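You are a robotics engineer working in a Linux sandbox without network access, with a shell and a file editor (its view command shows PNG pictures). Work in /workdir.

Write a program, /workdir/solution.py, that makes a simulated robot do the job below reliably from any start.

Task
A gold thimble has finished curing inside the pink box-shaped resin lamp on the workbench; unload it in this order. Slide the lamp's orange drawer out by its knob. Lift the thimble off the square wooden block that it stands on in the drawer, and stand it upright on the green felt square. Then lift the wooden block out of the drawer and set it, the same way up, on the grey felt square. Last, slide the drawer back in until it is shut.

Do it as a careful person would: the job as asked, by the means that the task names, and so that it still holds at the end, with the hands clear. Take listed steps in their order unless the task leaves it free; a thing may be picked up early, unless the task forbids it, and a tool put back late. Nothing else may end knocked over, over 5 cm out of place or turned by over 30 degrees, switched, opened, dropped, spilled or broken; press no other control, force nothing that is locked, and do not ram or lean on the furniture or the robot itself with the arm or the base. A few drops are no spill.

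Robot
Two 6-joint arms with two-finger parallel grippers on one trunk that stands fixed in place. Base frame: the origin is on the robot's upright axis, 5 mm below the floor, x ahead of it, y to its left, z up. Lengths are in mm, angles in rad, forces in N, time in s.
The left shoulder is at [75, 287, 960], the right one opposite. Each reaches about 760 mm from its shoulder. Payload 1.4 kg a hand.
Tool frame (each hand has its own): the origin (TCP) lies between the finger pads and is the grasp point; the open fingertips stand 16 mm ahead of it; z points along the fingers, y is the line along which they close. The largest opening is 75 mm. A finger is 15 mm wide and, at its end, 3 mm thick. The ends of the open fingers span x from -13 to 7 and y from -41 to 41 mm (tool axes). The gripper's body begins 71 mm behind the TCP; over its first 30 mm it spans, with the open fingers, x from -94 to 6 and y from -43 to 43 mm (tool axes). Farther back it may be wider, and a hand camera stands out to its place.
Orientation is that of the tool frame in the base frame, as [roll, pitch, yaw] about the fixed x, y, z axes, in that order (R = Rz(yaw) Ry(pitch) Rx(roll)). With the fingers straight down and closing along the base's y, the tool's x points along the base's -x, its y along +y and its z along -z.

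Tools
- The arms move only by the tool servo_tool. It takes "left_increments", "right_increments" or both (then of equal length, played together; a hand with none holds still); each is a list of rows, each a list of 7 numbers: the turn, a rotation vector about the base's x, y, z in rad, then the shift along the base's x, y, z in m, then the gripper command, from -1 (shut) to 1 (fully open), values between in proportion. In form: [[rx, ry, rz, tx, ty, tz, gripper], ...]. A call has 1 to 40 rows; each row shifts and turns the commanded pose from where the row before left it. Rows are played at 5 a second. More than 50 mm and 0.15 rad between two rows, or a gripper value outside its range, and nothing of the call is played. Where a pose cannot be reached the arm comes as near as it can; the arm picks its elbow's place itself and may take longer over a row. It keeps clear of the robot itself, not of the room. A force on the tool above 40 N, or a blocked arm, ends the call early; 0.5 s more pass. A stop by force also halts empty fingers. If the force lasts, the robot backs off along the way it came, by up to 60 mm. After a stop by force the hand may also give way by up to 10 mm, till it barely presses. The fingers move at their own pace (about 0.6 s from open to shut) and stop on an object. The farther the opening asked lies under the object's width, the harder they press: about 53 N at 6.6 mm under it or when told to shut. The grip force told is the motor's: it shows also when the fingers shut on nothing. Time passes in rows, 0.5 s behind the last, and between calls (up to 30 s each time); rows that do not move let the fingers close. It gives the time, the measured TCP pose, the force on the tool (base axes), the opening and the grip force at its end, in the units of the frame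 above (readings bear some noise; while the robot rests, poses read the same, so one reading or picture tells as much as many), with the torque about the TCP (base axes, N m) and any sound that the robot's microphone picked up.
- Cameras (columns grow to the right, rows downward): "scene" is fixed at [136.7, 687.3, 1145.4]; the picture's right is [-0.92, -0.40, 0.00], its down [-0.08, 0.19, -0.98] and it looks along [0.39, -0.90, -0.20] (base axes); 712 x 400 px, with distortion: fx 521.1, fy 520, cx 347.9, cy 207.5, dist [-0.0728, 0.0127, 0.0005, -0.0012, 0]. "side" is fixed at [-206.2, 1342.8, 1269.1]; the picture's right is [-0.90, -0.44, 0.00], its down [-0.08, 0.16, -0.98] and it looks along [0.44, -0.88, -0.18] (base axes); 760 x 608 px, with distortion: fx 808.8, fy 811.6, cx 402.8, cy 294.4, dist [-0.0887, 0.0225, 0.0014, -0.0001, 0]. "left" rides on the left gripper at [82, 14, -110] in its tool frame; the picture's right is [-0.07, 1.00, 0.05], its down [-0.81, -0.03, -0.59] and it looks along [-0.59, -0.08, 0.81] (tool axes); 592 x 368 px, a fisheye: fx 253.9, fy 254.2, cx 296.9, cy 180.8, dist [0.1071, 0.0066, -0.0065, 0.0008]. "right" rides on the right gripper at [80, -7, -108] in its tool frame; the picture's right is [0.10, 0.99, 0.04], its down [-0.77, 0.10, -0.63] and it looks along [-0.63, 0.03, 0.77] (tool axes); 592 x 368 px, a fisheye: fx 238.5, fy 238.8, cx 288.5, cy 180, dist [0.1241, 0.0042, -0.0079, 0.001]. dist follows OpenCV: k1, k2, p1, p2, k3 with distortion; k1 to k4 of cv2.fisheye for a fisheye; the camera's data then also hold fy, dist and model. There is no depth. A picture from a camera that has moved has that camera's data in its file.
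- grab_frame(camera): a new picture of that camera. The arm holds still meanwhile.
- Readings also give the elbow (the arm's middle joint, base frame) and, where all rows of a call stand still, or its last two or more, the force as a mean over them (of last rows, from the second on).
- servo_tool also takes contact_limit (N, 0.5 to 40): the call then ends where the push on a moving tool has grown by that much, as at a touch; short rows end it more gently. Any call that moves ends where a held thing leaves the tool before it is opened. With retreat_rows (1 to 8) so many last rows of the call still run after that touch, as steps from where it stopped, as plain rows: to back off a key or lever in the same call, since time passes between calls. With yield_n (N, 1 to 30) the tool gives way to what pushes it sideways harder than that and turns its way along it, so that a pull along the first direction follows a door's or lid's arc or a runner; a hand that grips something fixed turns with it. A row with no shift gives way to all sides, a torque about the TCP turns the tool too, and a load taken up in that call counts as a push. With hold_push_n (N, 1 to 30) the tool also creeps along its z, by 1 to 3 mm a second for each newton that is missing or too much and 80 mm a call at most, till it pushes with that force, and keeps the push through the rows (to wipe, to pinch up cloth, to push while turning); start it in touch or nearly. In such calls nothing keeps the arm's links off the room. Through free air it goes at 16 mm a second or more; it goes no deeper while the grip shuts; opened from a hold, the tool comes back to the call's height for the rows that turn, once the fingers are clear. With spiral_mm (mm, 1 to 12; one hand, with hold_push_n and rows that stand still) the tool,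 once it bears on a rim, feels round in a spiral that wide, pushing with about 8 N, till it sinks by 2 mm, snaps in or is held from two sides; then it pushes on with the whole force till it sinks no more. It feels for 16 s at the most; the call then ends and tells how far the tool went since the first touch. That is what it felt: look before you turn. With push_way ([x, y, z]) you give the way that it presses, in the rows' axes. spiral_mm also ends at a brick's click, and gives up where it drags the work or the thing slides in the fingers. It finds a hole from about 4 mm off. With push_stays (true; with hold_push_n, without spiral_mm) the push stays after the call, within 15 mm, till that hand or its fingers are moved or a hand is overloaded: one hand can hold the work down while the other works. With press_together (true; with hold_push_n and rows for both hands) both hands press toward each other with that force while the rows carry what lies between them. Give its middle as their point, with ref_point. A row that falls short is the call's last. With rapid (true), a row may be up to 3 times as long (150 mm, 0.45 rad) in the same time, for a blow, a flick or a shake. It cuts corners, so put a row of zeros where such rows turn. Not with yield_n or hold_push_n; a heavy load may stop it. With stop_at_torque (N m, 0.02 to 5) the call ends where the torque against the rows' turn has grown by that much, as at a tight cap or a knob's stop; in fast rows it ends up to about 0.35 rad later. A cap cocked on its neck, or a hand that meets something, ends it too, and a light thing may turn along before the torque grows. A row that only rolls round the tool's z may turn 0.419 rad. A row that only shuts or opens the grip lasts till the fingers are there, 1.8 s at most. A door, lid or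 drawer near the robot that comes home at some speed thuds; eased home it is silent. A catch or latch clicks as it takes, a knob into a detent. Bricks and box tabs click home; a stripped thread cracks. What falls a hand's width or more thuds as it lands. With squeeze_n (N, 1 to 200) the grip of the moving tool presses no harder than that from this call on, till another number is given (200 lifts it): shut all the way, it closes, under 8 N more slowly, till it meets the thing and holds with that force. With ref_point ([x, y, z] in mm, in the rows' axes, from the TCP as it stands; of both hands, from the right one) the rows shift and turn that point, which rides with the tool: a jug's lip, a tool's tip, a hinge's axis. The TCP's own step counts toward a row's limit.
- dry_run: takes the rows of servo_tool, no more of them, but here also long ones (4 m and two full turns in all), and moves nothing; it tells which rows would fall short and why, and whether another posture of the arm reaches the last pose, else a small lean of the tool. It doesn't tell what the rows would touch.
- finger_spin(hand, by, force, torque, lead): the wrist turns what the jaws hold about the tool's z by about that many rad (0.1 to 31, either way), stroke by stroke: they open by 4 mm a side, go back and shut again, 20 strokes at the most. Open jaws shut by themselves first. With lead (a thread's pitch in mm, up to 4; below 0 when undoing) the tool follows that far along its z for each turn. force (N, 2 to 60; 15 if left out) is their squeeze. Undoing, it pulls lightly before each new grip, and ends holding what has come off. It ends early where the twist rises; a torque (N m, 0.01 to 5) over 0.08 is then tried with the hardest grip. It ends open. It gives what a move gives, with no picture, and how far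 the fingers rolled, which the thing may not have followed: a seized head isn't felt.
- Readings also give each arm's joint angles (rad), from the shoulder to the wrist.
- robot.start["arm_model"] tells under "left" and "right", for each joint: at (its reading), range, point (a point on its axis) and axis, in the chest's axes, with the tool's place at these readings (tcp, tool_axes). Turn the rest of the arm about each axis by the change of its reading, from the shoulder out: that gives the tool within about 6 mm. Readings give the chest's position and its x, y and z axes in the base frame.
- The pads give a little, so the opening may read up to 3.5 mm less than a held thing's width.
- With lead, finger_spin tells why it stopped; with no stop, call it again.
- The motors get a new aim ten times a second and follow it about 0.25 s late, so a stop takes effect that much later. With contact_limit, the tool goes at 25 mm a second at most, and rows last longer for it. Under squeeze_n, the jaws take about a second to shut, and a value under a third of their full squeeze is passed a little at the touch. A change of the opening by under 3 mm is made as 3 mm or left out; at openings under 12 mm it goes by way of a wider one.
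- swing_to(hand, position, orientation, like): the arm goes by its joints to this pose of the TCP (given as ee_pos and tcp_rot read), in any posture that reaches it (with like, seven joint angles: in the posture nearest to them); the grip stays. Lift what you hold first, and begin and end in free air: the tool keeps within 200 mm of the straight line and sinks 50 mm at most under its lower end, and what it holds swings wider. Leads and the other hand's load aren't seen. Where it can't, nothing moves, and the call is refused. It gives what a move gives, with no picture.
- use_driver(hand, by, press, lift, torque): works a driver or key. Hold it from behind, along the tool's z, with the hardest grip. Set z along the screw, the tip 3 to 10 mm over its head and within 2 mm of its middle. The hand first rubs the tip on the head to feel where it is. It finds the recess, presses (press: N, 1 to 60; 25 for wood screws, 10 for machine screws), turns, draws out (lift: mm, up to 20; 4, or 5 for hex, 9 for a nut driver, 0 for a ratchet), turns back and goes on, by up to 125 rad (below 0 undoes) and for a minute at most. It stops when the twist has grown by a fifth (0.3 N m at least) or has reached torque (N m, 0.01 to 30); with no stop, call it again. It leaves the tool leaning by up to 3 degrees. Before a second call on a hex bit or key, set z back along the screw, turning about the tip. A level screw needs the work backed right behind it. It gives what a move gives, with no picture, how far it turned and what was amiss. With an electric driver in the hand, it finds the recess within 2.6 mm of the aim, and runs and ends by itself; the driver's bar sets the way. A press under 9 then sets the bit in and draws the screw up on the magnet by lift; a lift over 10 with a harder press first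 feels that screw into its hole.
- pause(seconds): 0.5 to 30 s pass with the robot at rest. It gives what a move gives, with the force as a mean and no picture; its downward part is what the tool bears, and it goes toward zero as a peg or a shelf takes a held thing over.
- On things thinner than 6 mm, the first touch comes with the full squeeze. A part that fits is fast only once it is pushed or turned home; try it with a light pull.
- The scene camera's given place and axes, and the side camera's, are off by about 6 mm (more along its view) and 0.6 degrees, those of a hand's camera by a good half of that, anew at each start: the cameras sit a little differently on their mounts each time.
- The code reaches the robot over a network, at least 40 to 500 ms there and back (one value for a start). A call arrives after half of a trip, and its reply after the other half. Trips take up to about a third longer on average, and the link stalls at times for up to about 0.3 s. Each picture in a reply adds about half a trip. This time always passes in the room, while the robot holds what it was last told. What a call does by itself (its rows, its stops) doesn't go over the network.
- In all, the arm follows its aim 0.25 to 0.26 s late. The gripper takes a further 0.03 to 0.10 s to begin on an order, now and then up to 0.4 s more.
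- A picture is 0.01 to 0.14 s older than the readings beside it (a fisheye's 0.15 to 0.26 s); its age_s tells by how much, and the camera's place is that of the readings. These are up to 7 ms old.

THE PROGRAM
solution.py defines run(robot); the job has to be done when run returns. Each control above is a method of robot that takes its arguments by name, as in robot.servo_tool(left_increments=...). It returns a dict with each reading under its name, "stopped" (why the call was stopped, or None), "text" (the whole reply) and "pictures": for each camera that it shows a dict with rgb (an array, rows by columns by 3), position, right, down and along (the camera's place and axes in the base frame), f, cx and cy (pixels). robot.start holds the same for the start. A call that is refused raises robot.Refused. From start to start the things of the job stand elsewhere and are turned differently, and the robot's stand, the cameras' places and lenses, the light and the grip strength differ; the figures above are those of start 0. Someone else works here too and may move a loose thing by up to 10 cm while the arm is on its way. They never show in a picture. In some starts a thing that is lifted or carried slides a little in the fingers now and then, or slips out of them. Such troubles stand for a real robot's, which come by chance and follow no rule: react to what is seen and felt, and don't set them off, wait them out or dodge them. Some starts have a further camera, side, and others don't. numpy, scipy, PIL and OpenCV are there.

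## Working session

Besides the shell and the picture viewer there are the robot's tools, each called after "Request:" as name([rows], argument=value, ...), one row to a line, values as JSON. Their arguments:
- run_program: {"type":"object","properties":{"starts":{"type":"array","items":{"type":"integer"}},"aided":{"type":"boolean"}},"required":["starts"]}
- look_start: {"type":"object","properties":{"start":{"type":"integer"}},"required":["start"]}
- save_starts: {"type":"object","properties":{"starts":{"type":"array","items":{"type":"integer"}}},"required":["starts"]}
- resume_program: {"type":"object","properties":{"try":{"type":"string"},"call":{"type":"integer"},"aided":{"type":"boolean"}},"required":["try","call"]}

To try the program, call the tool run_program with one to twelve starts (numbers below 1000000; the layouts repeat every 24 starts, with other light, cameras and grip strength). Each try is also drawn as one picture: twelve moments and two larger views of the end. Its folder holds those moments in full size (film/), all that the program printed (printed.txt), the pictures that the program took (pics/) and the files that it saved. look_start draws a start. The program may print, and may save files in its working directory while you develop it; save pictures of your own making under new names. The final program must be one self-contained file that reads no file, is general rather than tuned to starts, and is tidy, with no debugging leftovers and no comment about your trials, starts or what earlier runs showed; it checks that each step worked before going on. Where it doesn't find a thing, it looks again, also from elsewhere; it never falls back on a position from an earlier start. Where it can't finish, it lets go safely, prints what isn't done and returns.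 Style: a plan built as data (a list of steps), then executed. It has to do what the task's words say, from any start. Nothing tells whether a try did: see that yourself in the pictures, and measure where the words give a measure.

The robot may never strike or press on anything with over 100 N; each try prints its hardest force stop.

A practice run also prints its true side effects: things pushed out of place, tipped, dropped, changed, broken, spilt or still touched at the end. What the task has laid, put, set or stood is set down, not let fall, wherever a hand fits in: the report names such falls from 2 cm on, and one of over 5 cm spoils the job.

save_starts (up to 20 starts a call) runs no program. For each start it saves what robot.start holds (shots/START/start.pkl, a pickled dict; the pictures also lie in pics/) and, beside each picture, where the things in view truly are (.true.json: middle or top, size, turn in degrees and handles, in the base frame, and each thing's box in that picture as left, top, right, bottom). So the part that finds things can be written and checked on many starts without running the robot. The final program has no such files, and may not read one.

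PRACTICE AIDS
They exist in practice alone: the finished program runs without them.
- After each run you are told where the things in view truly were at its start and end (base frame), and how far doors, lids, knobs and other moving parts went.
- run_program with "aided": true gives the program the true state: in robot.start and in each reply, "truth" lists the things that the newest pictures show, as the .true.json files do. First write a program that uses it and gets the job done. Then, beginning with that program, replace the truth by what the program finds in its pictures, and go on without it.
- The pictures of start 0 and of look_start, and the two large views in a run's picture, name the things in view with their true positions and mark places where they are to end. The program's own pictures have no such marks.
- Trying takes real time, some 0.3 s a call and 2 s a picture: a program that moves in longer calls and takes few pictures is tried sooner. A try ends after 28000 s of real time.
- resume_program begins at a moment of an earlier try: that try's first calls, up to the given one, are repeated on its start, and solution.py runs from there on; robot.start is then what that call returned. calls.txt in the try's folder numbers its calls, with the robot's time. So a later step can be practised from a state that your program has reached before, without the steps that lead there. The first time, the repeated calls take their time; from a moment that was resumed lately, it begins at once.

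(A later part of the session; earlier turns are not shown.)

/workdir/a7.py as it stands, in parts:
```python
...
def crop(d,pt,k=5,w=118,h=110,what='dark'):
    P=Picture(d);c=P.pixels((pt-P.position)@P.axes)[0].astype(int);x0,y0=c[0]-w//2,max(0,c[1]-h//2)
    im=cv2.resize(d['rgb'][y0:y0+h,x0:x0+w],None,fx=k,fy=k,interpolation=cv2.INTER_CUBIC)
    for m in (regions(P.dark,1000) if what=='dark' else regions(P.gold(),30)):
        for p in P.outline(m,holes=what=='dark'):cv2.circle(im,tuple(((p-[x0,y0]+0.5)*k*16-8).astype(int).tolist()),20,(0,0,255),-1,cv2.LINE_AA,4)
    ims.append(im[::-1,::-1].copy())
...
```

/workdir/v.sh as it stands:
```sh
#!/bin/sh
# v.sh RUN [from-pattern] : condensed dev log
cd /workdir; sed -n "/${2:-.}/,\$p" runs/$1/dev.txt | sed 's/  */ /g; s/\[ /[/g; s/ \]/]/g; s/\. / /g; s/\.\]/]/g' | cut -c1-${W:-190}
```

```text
truly, at the start (base frame, mm): resin lamp tray middle [715.0, -46.0, 887.0], slid to 0.0 (shut 0.0, open 105.0); felt patch middle [538.0, -86.0, 870.0], turned 142.0 degrees; printing block middle [721.0, -46.0, 893.0], turned -91.0 degrees; felt patch middle [438.0, 94.0, 870.0], turned 89.0 degrees; resin pendant middle [427.0, -86.0, 871.0], turned -37.0 degrees; resin pendant middle [432.0, -13.0, 871.0], turned -128.0 degrees; felt flower middle [441.0, 192.0, 870.0], turned -87.0 degrees; tape cassette middle [515.0, -327.0, 876.0], turned -109.0 degrees; wooden tag middle [460.0, 293.0, 870.0], turned -100.0 degrees; label printer text key middle [677.0, -230.0, 919.0], slid to -0.0 (shut 0.0, open 3.0); chipboard tag middle [461.0, -486.0, 869.0], turned -75.0 degrees; label printer print key middle [675.0, -300.0, 919.0], slid to -0.0 (shut 0.0, open 3.0); resin lamp start key middle [710.0, -96.0, 959.0], slid to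 -0.0 (shut 0.0, open 3.0); glue gun dock power switch middle [655.0, 146.0, 892.0], turned to -10.0 degrees (shut -10.0, open 10.0)
truly, at the end (base frame, mm): resin lamp tray middle [716.0, -46.0, 887.0], slid to 0.0 (shut 0.0, open 105.0); thimble middle [526.0, -88.0, 885.0], turned -89.0 degrees; felt patch middle [538.0, -86.0, 870.0], turned 142.0 degrees; printing block middle [437.0, 91.0, 885.0], turned -44.0 degrees; felt patch middle [438.0, 94.0, 870.0], turned 89.0 degrees; felt flower middle [441.0, 192.0, 870.0], turned -87.0 degrees; wooden tag middle [460.0, 293.0, 870.0], turned -100.0 degrees; tape cassette middle [515.0, -327.0, 876.0], turned -109.0 degrees; resin pendant middle [427.0, -86.0, 871.0], turned -37.0 degrees; resin pendant middle [432.0, -13.0, 871.0], turned -128.0 degrees; chipboard tag middle [461.0, -486.0, 869.0], turned -75.0 degrees; label printer text key middle [677.0, -230.0, 919.0], slid to -0.0 (shut 0.0, open 3.0); label printer print key middle [675.0, -300.0, 919.0], slid to -0.0 (shut 0.0, open 3.0); glue gun dock power switch middle [655.0, 146.0, 892.0], turned to -10.0 degrees (shut -10.0, open 10.0); glue gun trigger middle [706.0, 174.0, 967.0], slid to -0.0 (shut 0.0, open 9.0); rubber stamp middle [640.0, -437.0, 903.0], turned -110.0 degrees
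truly, parts that move: resin lamp tray slides from 0 (shut) to 105 (open) mm: 0 at the start, 0 to 104.3 on the way, 0 at the end; label printer text key slides from 0 (shut) to 3 (open) mm: -0 at the start, -0 to -0 on the way, -0 at the end; label printer print key slides from 0 (shut) to 3 (open) mm: -0 at the start, -0 to -0 on the way, -0 at the end; resin lamp start key slides from 0 (shut) to 3 (open) mm: -0 at the start, -0 to -0 on the way, -0 at the end; glue gun dock power switch turns from -10 (shut) to 10 (open) degrees: -10 at the start, -10 to -10 on the way, -10 at the end; glue gun trigger slides from 0 (shut) to 9 (open) mm: -0 at the start, -0 to -0 on the way, -0 at the end; embosser crank turns from 0 (shut) to 1080 (open) degrees: 0 at the start, 0 to 0 on the way, 0 at the end
Done: find the lamp and the felts
Done: slide the drawer out
Done: stand the thimble on the green felt
Done: set the block on the grey felt
Done: see that the block does not overhang its felt
Done: slide the drawer shut
Done: see that the thimble still stands on its felt
Done: see that the block is still on its felt
Done: see that the block is the same way up

start 3010: the program ran to its end; ended at 224 s after 154 calls; force stops 0; side effects: none; picture: runs/035_start3010/film.png
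truly, at the start (base frame, mm): resin lamp tray middle [733.0, 90.0, 880.0], slid to 0.0 (shut 0.0, open 105.0); thimble middle [738.0, 91.0, 910.0], turned -84.0 degrees; felt patch middle [500.0, -93.0, 864.0], turned 39.0 degrees; printing block middle [738.0, 91.0, 886.0], turned -84.0 degrees; felt patch middle [526.0, 288.0, 864.0], turned 74.0 degrees; resin pendant middle [450.0, 85.0, 864.0], turned -122.0 degrees; felt flower middle [428.0, 268.0, 863.0], turned -83.0 degrees; resin pendant middle [455.0, 9.0, 864.0], turned -90.0 degrees; wooden tag middle [440.0, 435.0, 863.0], turned -121.0 degrees; glue gun dock power switch middle [647.0, 271.0, 885.0], turned to -10.0 degrees (shut -10.0, open 10.0); chipboard tag middle [507.0, -360.0, 862.0], turned -79.0 degrees; glue gun trigger middle [694.0, 307.0, 960.0], slid to -0.0 (shut 0.0, open 9.0); glue gun dock middle [689.0, 306.0, 881.0], turned -84.0 degrees; tape cassette middle [636.0, -257.0, 869.0], turned -129.0 degrees
truly, at the end (base frame, mm): resin lamp tray middle [734.0, 91.0, 880.0], slid to 0.0 (shut 0.0, open 105.0); thimble middle [502.0, -98.0, 878.0], turned -108.0 degrees; felt patch middle [499.0, -93.0, 864.0], turned 39.0 degrees; printing block middle [527.0, 287.0, 878.0], turned -91.0 degrees; felt patch middle [526.0, 288.0, 864.0], turned 74.0 degrees; felt flower middle [428.0, 268.0, 863.0], turned -83.0 degrees; resin pendant middle [450.0, 85.0, 864.0], turned -122.0 degrees; chipboard tag middle [507.0, -360.0, 862.0], turned -79.0 degrees; wooden tag middle [440.0, 435.0, 863.0], turned -121.0 degrees; resin pendant middle [455.0, 9.0, 864.0], turned -90.0 degrees; rubber stamp middle [603.0, -362.0, 896.0], turned -111.0 degrees; glue gun dock power switch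 middle [647.0, 271.0, 885.0], turned to -10.0 degrees (shut -10.0, open 10.0); tape cassette middle [636.0, -257.0, 869.0], turned -129.0 degrees; glue gun trigger middle [694.0, 307.0, 960.0], slid to -0.0 (shut 0.0, open 9.0); glue gun middle [718.0, 310.0, 950.0], turned -84.0 degrees; glue gun dock middle [689.0, 306.0, 881.0], turned -84.0 degrees
truly, parts that move: resin lamp tray slides from 0 (shut) to 105 (open) mm: 0 at the start, 0 to 101.2 on the way, 0 at the end; glue gun dock power switch turns from -10 (shut) to 10 (open) degrees: -10 at the start, -10 to -10 on the way, -10 at the end; glue gun trigger slides from 0 (shut) to 9 (open) mm: -0 at the start, -0 to -0 on the way, -0 at the end; resin lamp start key slides from 0 (shut) to 3 (open) mm: -0 at the start, -0 to -0 on the way, -0 at the end; label printer text key slides from 0 (shut) to 3 (open) mm: -0 at the start, -0 to -0 on the way, -0 at the end; label printer print key slides from 0 (shut) to 3 (open) mm: -0 at the start, -0 to -0 on the way, -0 at the end
Done: find the lamp and the felts
Done: slide the drawer out
Done: stand the thimble on the green felt
Done: set the block on the grey felt
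Done: see that the block does not overhang its felt
Done: slide the drawer shut
Done: see that the thimble still stands on its felt
Done: see that the block is still on its felt
Done: see that the block is the same way up

start 3011: the program ran to its end; ended at 202 s after 143 calls; force stops 0; side effects: none; picture: runs/035_start3011/film.png
truly, at the start (base frame, mm): resin lamp tray middle [753.0, 48.0, 888.0], slid to 0.0 (shut 0.0, open 105.0); felt patch middle [583.0, -201.0, 872.0], turned 24.0 degrees; printing block middle [758.0, 48.0, 894.0], turned -83.0 degrees; felt patch middle [534.0, 200.0, 872.0], turned 73.0 degrees; felt flower middle [447.0, 221.0, 872.0], turned -85.0 degrees; resin pendant middle [482.0, 41.0, 873.0], turned -125.0 degrees; wooden tag middle [428.0, 348.0, 872.0], turned -107.0 degrees; resin pendant middle [481.0, -36.0, 873.0], turned -34.0 degrees; glue gun dock power switch middle [665.0, 229.0, 894.0], turned to -10.0 degrees (shut -10.0, open 10.0); glue gun trigger middle [712.0, 264.0, 969.0], slid to -0.0 (shut 0.0, open 9.0)
truly, at the end (base frame, mm): resin lamp tray middle [753.0, 48.0, 888.0], slid to 0.0 (shut 0.0, open 105.0); thimble middle [579.0, -204.0, 886.0], turned -100.0 degrees; felt patch middle [583.0, -201.0, 872.0], turned 24.0 degrees; printing block middle [537.0, 198.0, 887.0], turned -102.0 degrees; felt patch middle [534.0, 200.0, 872.0], turned 73.0 degrees; felt flower middle [447.0, 221.0, 872.0], turned -85.0 degrees; wooden tag middle [428.0, 348.0, 872.0], turned -107.0 degrees; resin pendant middle [481.0, -36.0, 873.0], turned -34.0 degrees; resin pendant middle [482.0, 41.0, 873.0], turned -125.0 degrees; chipboard tag middle [568.0, -426.0, 871.0],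 turned -58.0 degrees; glue gun dock power switch middle [665.0, 229.0, 894.0], turned to -10.0 degrees (shut -10.0, open 10.0); tape cassette middle [643.0, -332.0, 877.0], turned -129.0 degrees; glue gun trigger middle [712.0, 264.0, 969.0], slid to -0.0 (shut 0.0, open 9.0); glue gun dock middle [707.0, 264.0, 889.0], turned -83.0 degrees; glue gun middle [737.0, 267.0, 958.0], turned -83.0 degrees; leather patch middle [411.0, 591.0, 871.0], turned -83.0 degrees
truly, parts that move: resin lamp tray slides from 0 (shut) to 105 (open) mm: 0 at the start, 0 to 102.4 on the way, 0 at the end; glue gun dock power switch turns from -10 (shut) to 10 (open) degrees: -10 at the start, -10 to -10 on the way, -10 at the end; glue gun trigger slides from 0 (shut) to 9 (open) mm: -0 at the start, -0 to -0 on the way, -0 at the end; embosser crank turns from 0 (shut) to 1080 (open) degrees: 0 at the start, 0 to 0 on the way, 0 at the end; label printer print key slides from 0 (shut) to 3 (open) mm: -0 at the start, -0 to -0 on the way, -0 at the end; label printer text key slides from 0 (shut) to 3 (open) mm: -0 at the start, -0 to -0 on the way, -0 at the end; resin lamp start key slides from 0 (shut) to 3 (open) mm: -0 at the start, -0 to -0 on the way, -0 at the end; embosser roller turns from 0 (shut) to 360 (open) degrees: 0 at the start, 0 to 0 on the way, 0 at the end
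Done: find the lamp and the felts
Done: slide the drawer out
Done: stand the thimble on the green felt
Done: set the block on the grey felt
Done: see that the block does not overhang its felt
Done: slide the drawer shut
Done: see that the thimble still stands on its felt
Done: see that the block is still on its felt
Done: see that the block is the same way up

start 3012: the program ran to its end; ended at 224 s after 148 calls; force stops 0; side effects: none; picture: runs/035_start3012/film.png
truly, at the start (base frame, mm): resin lamp tray middle [752.0, -35.0, 879.0], slid to 0.0 (shut 0.0, open 105.0); thimble middle [757.0, -35.0, 907.0], turned -88.0 degrees; felt patch middle [559.0, -244.0, 862.0], turned -104.0 degrees; printing block middle [757.0, -35.0, 885.0], turned -88.0 degrees; felt patch middle [589.0, 60.0, 862.0], turned 138.0 degrees; resin pendant middle [475.0, -96.0, 863.0], turned -66.0 degrees; felt flower middle [476.0, 177.0, 862.0], turned -93.0 degrees; resin pendant middle [471.0, -15.0, 863.0], turned -66.0 degrees; wooden tag middle [494.0, 312.0, 862.0], turned -71.0 degrees; tape cassette middle [559.0, -384.0, 868.0], turned -52.0 degrees; chipboard tag middle [489.0, -459.0, 861.0], turned -96.0 degrees
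truly, at the end (base frame, mm): resin lamp tray middle [758.0, -35.0, 879.0], slid to 0.0 (shut 0.0, open 105.0); thimble middle [562.0, -246.0, 875.0], turned -102.0 degrees; felt patch middle [559.0, -244.0, 862.0], turned -104.0 degrees; printing block middle [578.0, 60.0, 877.0], turned -85.0 degrees; felt patch middle [589.0, 60.0, 862.0], turned 138.0 degrees; felt flower middle [476.0, 177.0, 862.0], turned -93.0 degrees; wooden tag middle [494.0, 312.0, 862.0], turned -71.0 degrees; resin pendant middle [475.0, -96.0, 863.0], turned -66.0 degrees; tape cassette middle [559.0, -384.0, 868.0], turned -52.0 degrees; resin pendant middle [471.0, -15.0, 863.0], turned -66.0 degrees; chipboard tag middle [489.0, -459.0, 861.0], turned -96.0 degrees; leather patch middle [459.0, 536.0, 862.0], turned -88.0 degrees; glue gun dock power switch middle [681.0, 152.0, 884.0], turned to -10.0 degrees (shut -10.0, open 10.0); glue gun trigger middle [730.0, 184.0, 959.0], slid to -0.0 (shut 0.0, open 9.0); rubber stamp middle [602.0, -470.0, 895.0], turned -144.0 degrees; label printer text key middle [723.0, -221.0, 911.0], slid to -0.0 (shut 0.0, open 3.0)
truly, parts that move: resin lamp tray slides from 0 (shut) to 105 (open) mm: 0 at the start, 0 to 105 on the way, 0 at the end; glue gun dock power switch turns from -10 (shut) to 10 (open) degrees: -10 at the start, -10 to -10 on the way, -10 at the end; glue gun trigger slides from 0 (shut) to 9 (open) mm: -0 at the start, -0 to -0 on the way, -0 at the end; embosser crank turns from 0 (shut) to 1080 (open) degrees: 0 at the start, 0 to 0 on the way, 0 at the end; label printer text key slides from 0 (shut) to 3 (open) mm: -0 at the start, -0 to -0 on the way, -0 at the end; resin lamp start key slides from 0 (shut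) to 3 (open) mm: -0 at the start, -0 to -0 on the way, -0 at the end; label printer print key slides from 0 (shut) to 3 (open) mm: -0 at the start, -0 to -0 on the way, -0 at the end
Done: find the lamp and the felts
Done: slide the drawer out
Done: stand the thimble on the green felt
Done: set the block on the grey felt
Done: see that the block does not overhang its felt
Done: slide the drawer shut
Done: see that the thimble still stands on its felt
Done: see that the block is still on its felt
Done: see that the block is the same way up

start 3013: the program ran to its end; ended at 184 s after 142 calls; force stops 0; side effects: none; picture: runs/035_start3013/film.png
truly, at the start (base frame, mm): resin lamp tray middle [671.0, 57.0, 871.0], slid to 0.0 (shut 0.0, open 105.0); felt patch middle [407.0, -197.0, 854.0], turned -136.0 degrees; printing block middle [677.0, 57.0, 877.0], turned -88.0 degrees; felt patch middle [486.0, 258.0, 854.0], turned 105.0 degrees; resin pendant middle [387.0, 72.0, 855.0], turned -67.0 degrees; felt flower middle [380.0, 271.0, 854.0], turned -92.0 degrees; resin pendant middle [394.0, -5.0, 855.0], turned -135.0 degrees; wooden tag middle [414.0, 359.0, 854.0], turned -95.0 degrees; glue gun dock power switch middle [601.0, 245.0, 876.0], turned to -10.0 degrees (shut -10.0, open 10.0); tape cassette middle [520.0, -250.0, 860.0], turned -109.0 degrees; glue gun trigger middle [650.0, 276.0, 951.0], slid to -0.0 (shut 0.0, open 9.0); chipboard tag middle [441.0, -375.0, 853.0], turned -64.0 degrees; glue gun dock middle [645.0, 276.0, 872.0], turned -88.0 degrees; label printer text key middle [643.0, -129.0, 903.0], slid to -0.0 (shut 0.0, open 3.0); glue gun middle [675.0, 277.0, 941.0], turned -88.0 degrees;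 resin lamp start key middle [669.0, 7.0, 943.0], slid to -0.0 (shut 0.0, open 3.0)
truly, at the end (base frame, mm): resin lamp tray middle [671.0, 57.0, 871.0], slid to 0.0 (shut 0.0, open 105.0); thimble middle [409.0, -197.0, 869.0], turned -100.0 degrees; felt patch middle [407.0, -197.0, 854.0], turned -136.0 degrees; printing block middle [487.0, 260.0, 869.0], turned -95.0 degrees; felt patch middle [486.0, 258.0, 854.0], turned 105.0 degrees; felt flower middle [380.0, 271.0, 854.0], turned -92.0 degrees; wooden tag middle [414.0, 359.0, 854.0], turned -95.0 degrees; tape cassette middle [520.0, -250.0, 860.0], turned -109.0 degrees; chipboard tag middle [441.0, -375.0, 853.0], turned -64.0 degrees; resin pendant middle [387.0, 72.0, 855.0], turned -67.0 degrees; glue gun dock power switch middle [601.0, 245.0, 876.0], turned to -10.0 degrees (shut -10.0, open 10.0); glue gun trigger middle [650.0, 276.0, 951.0], slid to -0.0 (shut 0.0, open 9.0); rubber stamp middle [593.0, -334.0, 887.0], turned -78.0 degrees; resin pendant middle [394.0, -5.0, 855.0], turned -135.0 degrees; glue gun middle [675.0, 277.0, 941.0], turned -88.0 degrees; label printer print key middle [645.0, -199.0, 903.0], slid to -0.0 (shut 0.0, open 3.0)
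truly, parts that move: resin lamp tray slides from 0 (shut) to 105 (open) mm: 0 at the start, 0 to 104.1 on the way, 0 at the end; glue gun dock power switch turns from -10 (shut) to 10 (open) degrees: -10 at the start, -10 to -10 on the way, -10 at the end; glue gun trigger slides from 0 (shut) to 9 (open) mm: -0 at the start, -0 to -0 on the way, -0 at the end; label printer text key slides from 0 (shut) to 3 (open) mm: -0 at the start, -0 to -0 on the way, -0 at the end; resin lamp start key slides from 0 (shut) to 3 (open) mm: -0 at the start, -0 to -0 on the way, -0 at the end; label printer print key slides from 0 (shut) to 3 (open) mm: -0 at the start, -0 to -0 on the way, -0 at the end; embosser crank turns from 0 (shut) to 1080 (open) degrees: 0 at the start, 0 to 0 on the way, 0 at the end
Done: find the lamp and the felts
Done: slide the drawer out
Done: stand the thimble on the green felt
Done: set the block on the grey felt
Done: see that the block does not overhang its felt
Done: slide the drawer shut
Done: see that the thimble still stands on its felt
Done: see that the block is still on its felt
Done: see that the block is the same way up

start 3014: the program ran to its end; ended at 213 s after 141 calls; force stops 0; side effects: none; picture: runs/035_start3014/film.png
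truly, at the start (base frame, mm): resin lamp tray middle [739.0, -8.0, 889.0], slid to 0.0 (shut 0.0, open 105.0); thimble middle [745.0, -8.0, 918.0], turned -88.0 degrees; felt patch middle [471.0, -156.0, 873.0], turned -6.0 degrees; printing block middle [745.0, -8.0, 895.0], turned -88.0 degrees; felt patch middle [540.0, 220.0, 873.0], turned -69.0 degrees; wooden tag middle [476.0, 323.0, 872.0], turned -42.0 degrees; felt flower middle [460.0, 197.0, 872.0], turned -86.0 degrees; resin pendant middle [466.0, -63.0, 873.0], turned -120.0 degrees; resin pendant middle [456.0, 0.0, 873.0], turned -147.0 degrees; leather patch middle [445.0, 562.0, 872.0], turned -88.0 degrees; embosser crank middle [581.0, 557.0, 928.0], turned to 0.0 degrees (shut 0.0, open 1080.0); tape cassette middle [550.0, -316.0, 878.0], turned -87.0 degrees; glue gun dock power switch middle [668.0, 180.0, 894.0], turned to -10.0 degrees (shut -10.0, open 10.0); leather patch middle [442.0, 652.0, 872.0], turned -88.0 degrees; glue gun trigger middle [718.0, 212.0, 969.0], slid to -0.0 (shut 0.0, open 9.0); chipboard tag middle [477.0, -440.0, 871.0], turned -94.0 degrees
truly, at the end (base frame, mm): resin lamp tray middle [740.0, -8.0, 889.0], slid to 0.0 (shut 0.0, open 105.0); thimble middle [471.0, -156.0, 887.0], turned -93.0 degrees; felt patch middle [471.0, -156.0, 873.0], turned -6.0 degrees; printing block middle [538.0, 221.0, 887.0], turned -99.0 degrees; felt patch middle [540.0, 220.0, 873.0], turned -69.0 degrees; felt flower middle [460.0, 197.0, 872.0], turned -86.0 degrees; wooden tag middle [476.0, 323.0, 872.0], turned -42.0 degrees; tape cassette middle [550.0, -316.0, 878.0], turned -87.0 degrees; resin pendant middle [466.0, -63.0, 873.0], turned -120.0 degrees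; chipboard tag middle [477.0, -440.0, 871.0], turned -94.0 degrees; resin pendant middle [456.0, 0.0, 873.0], turned -147.0 degrees; rubber stamp middle [571.0, -434.0, 905.0], turned -141.0 degrees; glue gun dock power switch middle [668.0, 180.0, 894.0], turned to -10.0 degrees (shut -10.0, open 10.0); glue gun trigger middle [718.0, 212.0, 969.0], slid to -0.0 (shut 0.0, open 9.0); label printer print key middle [714.0, -264.0, 921.0], slid to -0.0 (shut 0.0, open 3.0); label printer text key middle [711.0, -194.0, 921.0], slid to -0.0 (shut 0.0, open 3.0)
truly, parts that move: resin lamp tray slides from 0 (shut) to 105 (open) mm: 0 at the start, 0 to 105 on the way, 0 at the end; embosser crank turns from 0 (shut) to 1080 (open) degrees: 0 at the start, 0 to 0 on the way, 0 at the end; glue gun dock power switch turns from -10 (shut) to 10 (open) degrees: -10 at the start, -10 to -10 on the way, -10 at the end; glue gun trigger slides from 0 (shut) to 9 (open) mm: -0 at the start, -0 to -0 on the way, -0 at the end; label printer text key slides from 0 (shut) to 3 (open) mm: -0 at the start, -0 to -0 on the way, -0 at the end; label printer print key slides from 0 (shut) to 3 (open) mm: -0 at the start, -0 to -0 on the way, -0 at the end; resin lamp start key slides from 0 (shut) to 3 (open) mm: -0 at the start, -0 to -0 on the way, -0 at the end; embosser roller turns from 0 (shut) to 360 (open) degrees: 0 at the start, 0 to 0 on the way, 0 at the end
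Done: find the lamp and the felts
Done: slide the drawer out
Done: stand the thimble on the green felt
Done: set the block on the grey felt
Done: see that the block does not overhang its felt
Done: slide the drawer shut
Done: see that the thimble still stands on its felt
Done: see that the block is still on its felt
Done: see that the block is the same way up

start 3015: the program ran to its end; ended at 188 s after 144 calls; force stops 0; side effects: none; picture: runs/035_start3015/film.png
truly, at the start (base frame, mm): resin lamp tray middle [724.0, -68.0, 881.0], slid to 0.0 (shut 0.0, open 105.0); thimble middle [729.0, -68.0, 910.0], turned -94.0 degrees; felt patch middle [452.0, -193.0, 865.0], turned -10.0 degrees; printing block middle [729.0, -68.0, 887.0], turned -94.0 degrees; felt patch middle [463.0, 72.0, 865.0], turned 73.0 degrees; resin pendant middle [441.0, -93.0, 866.0], turned -107.0 degrees; resin pendant middle [448.0, -21.0, 866.0], turned -66.0 degrees; felt flower middle [472.0, 179.0, 865.0], turned -96.0 degrees; tape cassette middle [480.0, -360.0, 870.0], turned -135.0 degrees; chipboard tag middle [427.0, -442.0, 864.0], turned -88.0 degrees; wooden tag middle [524.0, 259.0, 865.0], turned -108.0 degrees; label printer text key middle [676.0, -250.0, 914.0], slid to -0.0 (shut 0.0, open 3.0); label printer print key middle [671.0, -320.0, 914.0], slid to -0.0 (shut 0.0, open 3.0); resin lamp start key middle [716.0, -117.0, 954.0], slid to -0.0 (shut 0.0, open 3.0); glue gun dock power switch middle [673.0, 126.0, 887.0], turned to -10.0 degrees (shut -10.0, open 10.0)
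truly, at the end (base frame, mm): resin lamp tray middle [724.0, -68.0, 881.0], slid to 0.0 (shut 0.0, open 105.0); thimble middle [455.0, -194.0, 879.0], turned -103.0 degrees; felt patch middle [452.0, -193.0, 865.0], turned -10.0 degrees; printing block middle [462.0, 72.0, 880.0], turned -49.0 degrees; felt patch middle [463.0, 72.0, 865.0], turned 73.0 degrees; felt flower middle [472.0, 179.0, 865.0], turned -96.0 degrees; wooden tag middle [524.0, 259.0, 865.0], turned -108.0 degrees; tape cassette middle [480.0, -360.0, 870.0], turned -135.0 degrees; resin pendant middle [441.0, -93.0, 866.0], turned -107.0 degrees; chipboard tag middle [427.0, -442.0, 864.0], turned -88.0 degrees; resin pendant middle [448.0, -21.0, 866.0], turned -66.0 degrees; label printer text key middle [676.0, -250.0, 914.0], slid to -0.0 (shut 0.0, open 3.0); label printer print key middle [671.0, -320.0, 914.0], slid to -0.0 (shut 0.0, open 3.0); glue gun dock power switch middle [673.0, 126.0, 887.0], turned to -10.0 degrees (shut -10.0, open 10.0); rubber stamp middle [605.0, -453.0, 897.0], turned -112.0 degrees; glue gun trigger middle [726.0, 153.0, 962.0], slid to -0.0 (shut 0.0, open 9.0)
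truly, parts that move: resin lamp tray slides from 0 (shut) to 105 (open) mm: 0 at the start, 0 to 101.8 on the way, 0 at the end; label printer text key slides from 0 (shut) to 3 (open) mm: -0 at the start, -0 to -0 on the way, -0 at the end; label printer print key slides from 0 (shut) to 3 (open) mm: -0 at the start, -0 to -0 on the way, -0 at the end; resin lamp start key slides from 0 (shut) to 3 (open) mm: -0 at the start, -0 to -0 on the way, -0 at the end; glue gun dock power switch turns from -10 (shut) to 10 (open) degrees: -10 at the start, -10 to -10 on the way, -10 at the end; glue gun trigger slides from 0 (shut) to 9 (open) mm: -0 at the start, -0 to -0 on the way, -0 at the end; embosser crank turns from 0 (shut) to 1080 (open) degrees: 0 at the start, 0 to 0 on the way, 0 at the end
Done: find the lamp and the felts
Done: slide the drawer out
Done: stand the thimble on the green felt
Done: set the block on the grey felt
Done: see that the block does not overhang its felt
Done: slide the drawer shut
Done: see that the thimble still stands on its felt
Done: see that the block is still on its felt
Done: see that the block is the same way up

start 3016: the program ran to its end; ended at 259 s after 160 calls; force stops 0; side effects: none; picture: runs/035_start3016/film.png
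truly, at the start (base frame, mm): resin lamp tray middle [706.0, 6.0, 885.0], slid to 0.0 (shut 0.0, open 105.0); thimble middle [711.0, 6.0, 915.0], turned -86.0 degrees; felt patch middle [546.0, -41.0, 869.0], turned 81.0 degrees; printing block middle [711.0, 6.0, 891.0], turned -86.0 degrees; felt patch middle [497.0, 235.0, 869.0], turned -18.0 degrees; felt flower middle [404.0, 201.0, 868.0], turned -80.0 degrees; wooden tag middle [399.0, 309.0, 868.0], turned -60.0 degrees; resin pendant middle [439.0, -56.0, 869.0], turned -101.0 degrees; resin pendant middle [429.0, 15.0, 869.0], turned -69.0 degrees; glue gun dock power switch middle [627.0, 190.0, 890.0], turned to -10.0 degrees (shut -10.0, open 10.0); glue gun trigger middle [675.0, 224.0, 965.0], slid to -0.0 (shut 0.0, open 9.0); glue gun dock middle [670.0, 224.0, 886.0], turned -86.0 degrees; chipboard tag middle [455.0, -422.0, 867.0], turned -80.0 degrees; glue gun middle [700.0, 226.0, 955.0], turned -86.0 degrees; tape cassette middle [524.0, -382.0, 874.0], turned -141.0 degrees; leather patch middle [388.0, 564.0, 868.0], turned -86.0 degrees
truly, at the end (base frame, mm): resin lamp tray middle [705.0, 7.0, 885.0], slid to 0.0 (shut 0.0, open 105.0); thimble middle [533.0, -40.0, 883.0], turned -85.0 degrees; felt patch middle [546.0, -41.0, 869.0], turned 81.0 degrees; printing block middle [500.0, 235.0, 884.0], turned -97.0 degrees; felt patch middle [497.0, 235.0, 869.0], turned -18.0 degrees; felt flower middle [404.0, 201.0, 868.0], turned -80.0 degrees; wooden tag middle [399.0, 309.0, 868.0], turned -60.0 degrees; resin pendant middle [439.0, -56.0, 869.0], turned -101.0 degrees; chipboard tag middle [455.0, -422.0, 867.0], turned -80.0 degrees; tape cassette middle [524.0, -382.0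, 874.0], turned -141.0 degrees; resin pendant middle [429.0, 15.0, 869.0], turned -69.0 degrees; glue gun dock power switch middle [627.0, 190.0, 890.0], turned to -10.0 degrees (shut -10.0, open 10.0); glue gun trigger middle [675.0, 224.0, 965.0], slid to -0.0 (shut 0.0, open 9.0); glue gun middle [700.0, 226.0, 955.0], turned -86.0 degrees; glue gun dock middle [670.0, 224.0, 886.0], turned -86.0 degrees; label printer print key middle [690.0, -251.0, 917.0], slid to -0.0 (shut 0.0, open 3.0)
truly, parts that move: resin lamp tray slides from 0 (shut) to 105 (open) mm: 0 at the start, 0 to 105 on the way, 0 at the end; glue gun dock power switch turns from -10 (shut) to 10 (open) degrees: -10 at the start, -10 to -10 on the way, -10 at the end; glue gun trigger slides from 0 (shut) to 9 (open) mm: -0 at the start, -0 to -0 on the way, -0 at the end; embosser crank turns from 0 (shut) to 1080 (open) degrees: 0 at the start, 0 to 0 on the way, 0 at the end; label printer text key slides from 0 (shut) to 3 (open) mm: -0 at the start, -0 to -0 on the way, -0 at the end; label printer print key slides from 0 (shut) to 3 (open) mm: -0 at the start, -0 to -0 on the way, -0 at the end; resin lamp start key slides from 0 (shut) to 3 (open) mm: -0 at the start, -0 to -0 on the way, -0 at the end; embosser roller turns from 0 (shut) to 360 (open) degrees: 0 at the start, 0 to 0 on the way, 0 at the end
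Done: find the lamp and the felts
Done: slide the drawer out
Done: stand the thimble on the green felt
Done: set the block on the grey felt
Done: see that the block does not overhang its felt
Done: slide the drawer shut
Done: see that the thimble still stands on its felt
Done: see that the block is still on its felt
Done: see that the block is the same way up

start 3017: the program ran to its end; ended at 268 s after 161 calls; force stops 0; side effects: none; picture: runs/035_start3017/film.png
truly, at the start (base frame, mm): resin lamp tray middle [680.0, -50.0, 874.0], slid to 0.0 (shut 0.0, open 105.0); felt patch middle [492.0, -56.0, 858.0], turned -86.0 degrees; printing block middle [686.0, -51.0, 880.0], turned -95.0 degrees; felt patch middle [483.0, 98.0, 858.0], turned -48.0 degrees; resin pendant middle [405.0, -63.0, 859.0], turned -95.0 degrees; resin pendant middle [399.0, 3.0, 859.0], turned -126.0 degrees; felt flower middle [432.0, 199.0, 858.0], turned -93.0 degrees; tape cassette middle [428.0, -341.0, 863.0], turned -88.0 degrees; chipboard tag middle [402.0, -415.0, 857.0], turned -92.0 degrees; wooden tag middle [467.0, 322.0, 858.0], turned -37.0 degrees; label printer text key middle [630.0, -232.0, 907.0], slid to -0.0 (shut 0.0, open 3.0); label printer print key middle [624.0, -302.0, 907.0], slid to -0.0 (shut 0.0, open 3.0); rubber stamp middle [541.0, -405.0, 890.0], turned -153.0 degrees; resin lamp start key middle [671.0, -100.0, 947.0], slid to -0.0 (shut 0.0, open 3.0); glue gun dock power switch middle [631.0, 144.0, 880.0], turned to -10.0 degrees (shut -10.0, open 10.0); label printer middle [665.0, -270.0, 881.0], turned -95.0 degrees
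truly, at the end (base frame, mm): resin lamp tray middle [684.0, -49.0, 874.0], slid to 0.5 (shut 0.0, open 105.0); thimble middle [490.0, -57.0, 872.0], turned -120.0 degrees; felt patch middle [492.0, -56.0, 858.0], turned -86.0 degrees; printing block middle [484.0, 99.0, 873.0], turned -47.0 degrees; felt patch middle [483.0, 98.0, 858.0], turned -48.0 degrees; felt flower middle [432.0, 199.0, 858.0], turned -93.0 degrees; tape cassette middle [428.0, -341.0, 863.0], turned -88.0 degrees; wooden tag middle [467.0, 322.0, 858.0], turned -37.0 degrees; resin pendant middle [405.0, -63.0, 859.0], turned -95.0 degrees; chipboard tag middle [402.0, -415.0, 857.0], turned -92.0 degrees; label printer text key middle [630.0, -232.0, 907.0], slid to -0.0 (shut 0.0, open 3.0); rubber stamp middle [541.0, -405.0, 890.0], turned -153.0 degrees; label printer print key middle [624.0, -302.0, 907.0], slid to -0.0 (shut 0.0, open 3.0); resin pendant middle [399.0, 3.0, 859.0], turned -126.0 degrees; glue gun dock power switch middle [631.0, 144.0, 880.0], turned to -10.0 degrees (shut -10.0, open 10.0); glue gun trigger middle [684.0, 170.0, 955.0], slid to -0.0 (shut 0.0, open 9.0)
truly, parts that move: resin lamp tray slides from 0 (shut) to 105 (open) mm: 0 at the start, 0 to 101.8 on the way, 0.5 at the end; label printer text key slides from 0 (shut) to 3 (open) mm: -0 at the start, -0 to -0 on the way, -0 at the end; label printer print key slides from 0 (shut) to 3 (open) mm: -0 at the start, -0 to -0 on the way, -0 at the end; resin lamp start key slides from 0 (shut) to 3 (open) mm: -0 at the start, -0 to -0 on the way, -0 at the end; glue gun dock power switch turns from -10 (shut) to 10 (open) degrees: -10 at the start, -10 to -10 on the way, -10 at the end; glue gun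 trigger slides from 0 (shut) to 9 (open) mm: -0 at the start, -0 to -0 on the way, -0 at the end; embosser crank turns from 0 (shut) to 1080 (open) degrees: 0 at the start, 0 to 0 on the way, 0 at the end
Done: find the lamp and the felts
Done: slide the drawer out
Done: stand the thimble on the green felt
Done: set the block on the grey felt
Done: see that the block does not overhang its felt
Done: slide the drawer shut
Done: see that the thimble still stands on its felt
Done: see that the block is still on its felt
Done: see that the block is the same way up
```

```bash
cd /workdir && ls runs/035_start3006 runs/035_start3006/film; ls runs/035_start3006/pics | tail -12; ls runs/035_start3006/pics | wc -l; cat fm.py f.sh 2>/dev/null | head -40
```

```text
runs/035_start3006:
calls.txt
film
film.png
pics
printed.txt
solution.py

runs/035_start3006/film:
00_0s.png
01_10s.png
02_29s.png
03_39s.png
04_58s.png
05_73s.png
06_91s.png
07_106s.png
08_127s.png
09_142s.png
10_169s.png
11_184s.png
150_left.json
150_left.png
157_left.json
157_left.png
160_left.json
160_left.png
162_right.json
162_right.png
165_left.json
165_left.png
169_left.json
169_left.png
134
import sys,glob,pickle,json
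for f in sorted(glob.glob('src/[1-4]*.py')):exec(compile(open(f).read(),f,'exec'))
from PIL import Image
np.set_printoptions(suppress=True,precision=1)
for p in sorted(glob.glob('runs/030_start3000/pics/*_right.png')):
    n=int(p.split('/')[-1][:3])
    if n<120:continue
    d=json.load(open(p[:-4]+'.json'));d['rgb']=np.array(Image.open(p).convert('RGB'))
    P=Picture(d,Pose());c0=P.mount
    o=next(P.felts('green felt',np.zeros(P.light.shape,bool)),None)
    if o is None:continue
    ray=c0.axes@o[:,0].sum(0);spot=c0.position+ray*(868-c0.position[2])/ray[2]
    print(n,spot[:2],'cam',c0.position,'pitch %.0f'%(np.arcsin(-c0.axes[2,2])/DEG))
#!/bin/sh
# f.sh RUN pattern : very condensed log
W=300 ./v.sh "$1" "$2" | sed 's/| jump[^|]*|/|/; s/ s[0-9],/,/g; s/fing [0-9/]*,//; s/\(err \[[^]]*\]\) \[[^]]*\]/\1/' | grep -v 'go . t.* 10[456][0-9]\]' | cut -c1-${W:-135}
```

View /workdir/runs/035_start3016/film.png

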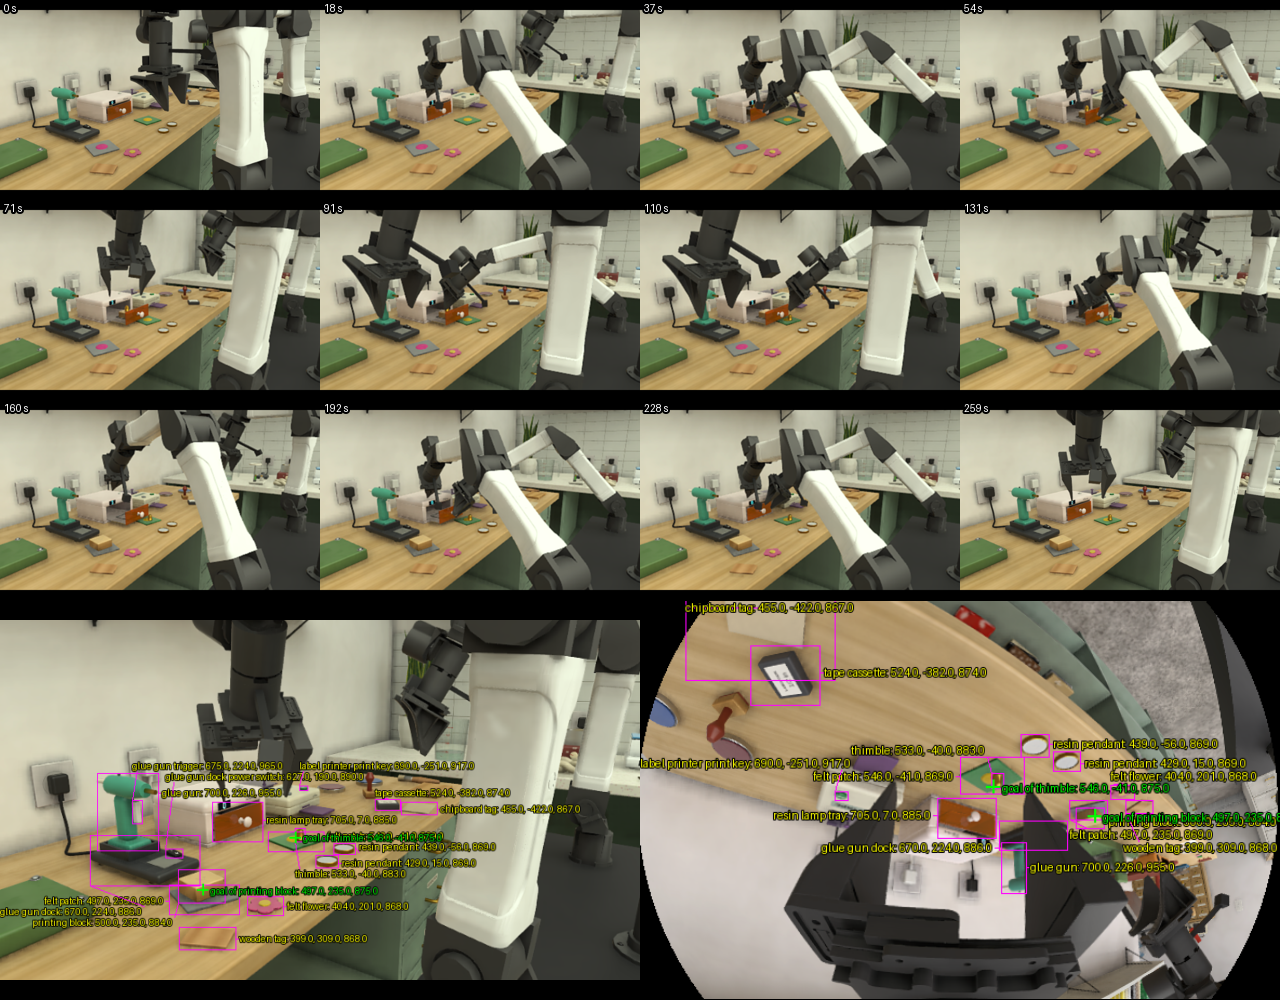

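```bash
cd /workdir && cat > ends.py <<'E'
# montage of the last close views of each try of a run: thimble (3rd-last look-down) and block
import sys,glob,json,numpy as np,cv2
from PIL import Image,ImageDraw
tiles=[]
for d in sorted(glob.glob(f'runs/{sys.argv[1]}_*')):
    ps=sorted(glob.glob(d+'/pics/*.png'))
    row=[]
    for p,kind in ((ps[-3],'g'),(ps[-1],'p')):
        im=np.array(Image.open(p).convert('RGB')).astype(float);r,g,b=np.moveaxis(np.log(im+6),2,0)
        m=((g-r>0.15)&(g-b>0.25)) if kind=='g' else None
        if kind=='g':
            n,l,s,c=cv2.connectedComponentsWithStats(m.astype(np.uint8));k=[i for i in range(1,n) if s[i,4]>800];
            k=min(k,key=lambda i:np.hypot(*(c[i]-(296,180)))) if k else None
            cx,cy=c[k] if k else (296,180)
        else: cx,cy=296,160
        h=60 if kind=='g' else 90
        row.append(Image.open(p).convert('RGB').crop((int(cx-h),int(cy-h),int(cx+h),int(cy+h))).resize((200,200),Image.LANCZOS))
    f=Image.open(sorted(glob.glob(d+'/film/*.png'))[-1]).convert('RGB');W,H=f.size
    row.append(f.crop((int(W*.15),int(H*.40),int(W*.65),int(H*.90))).resize((356,200),Image.LANCZOS))
    t=Image.new('RGB',(756,200));x=0
    for r in row:t.paste(r,(x,0));x+=r.size[0]
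    ImageDraw.Draw(t).text((3,3),d[-4:],fill='white');tiles.append(t)
M=Image.new('RGB',(756*2,200*((len(tiles)+1)//2)))
for i,t in enumerate(tiles):M.paste(t,(756*(i%2),200*(i//2)))
M.save('m.png')
E
python ends.py 035
```

```text
(no output)
```

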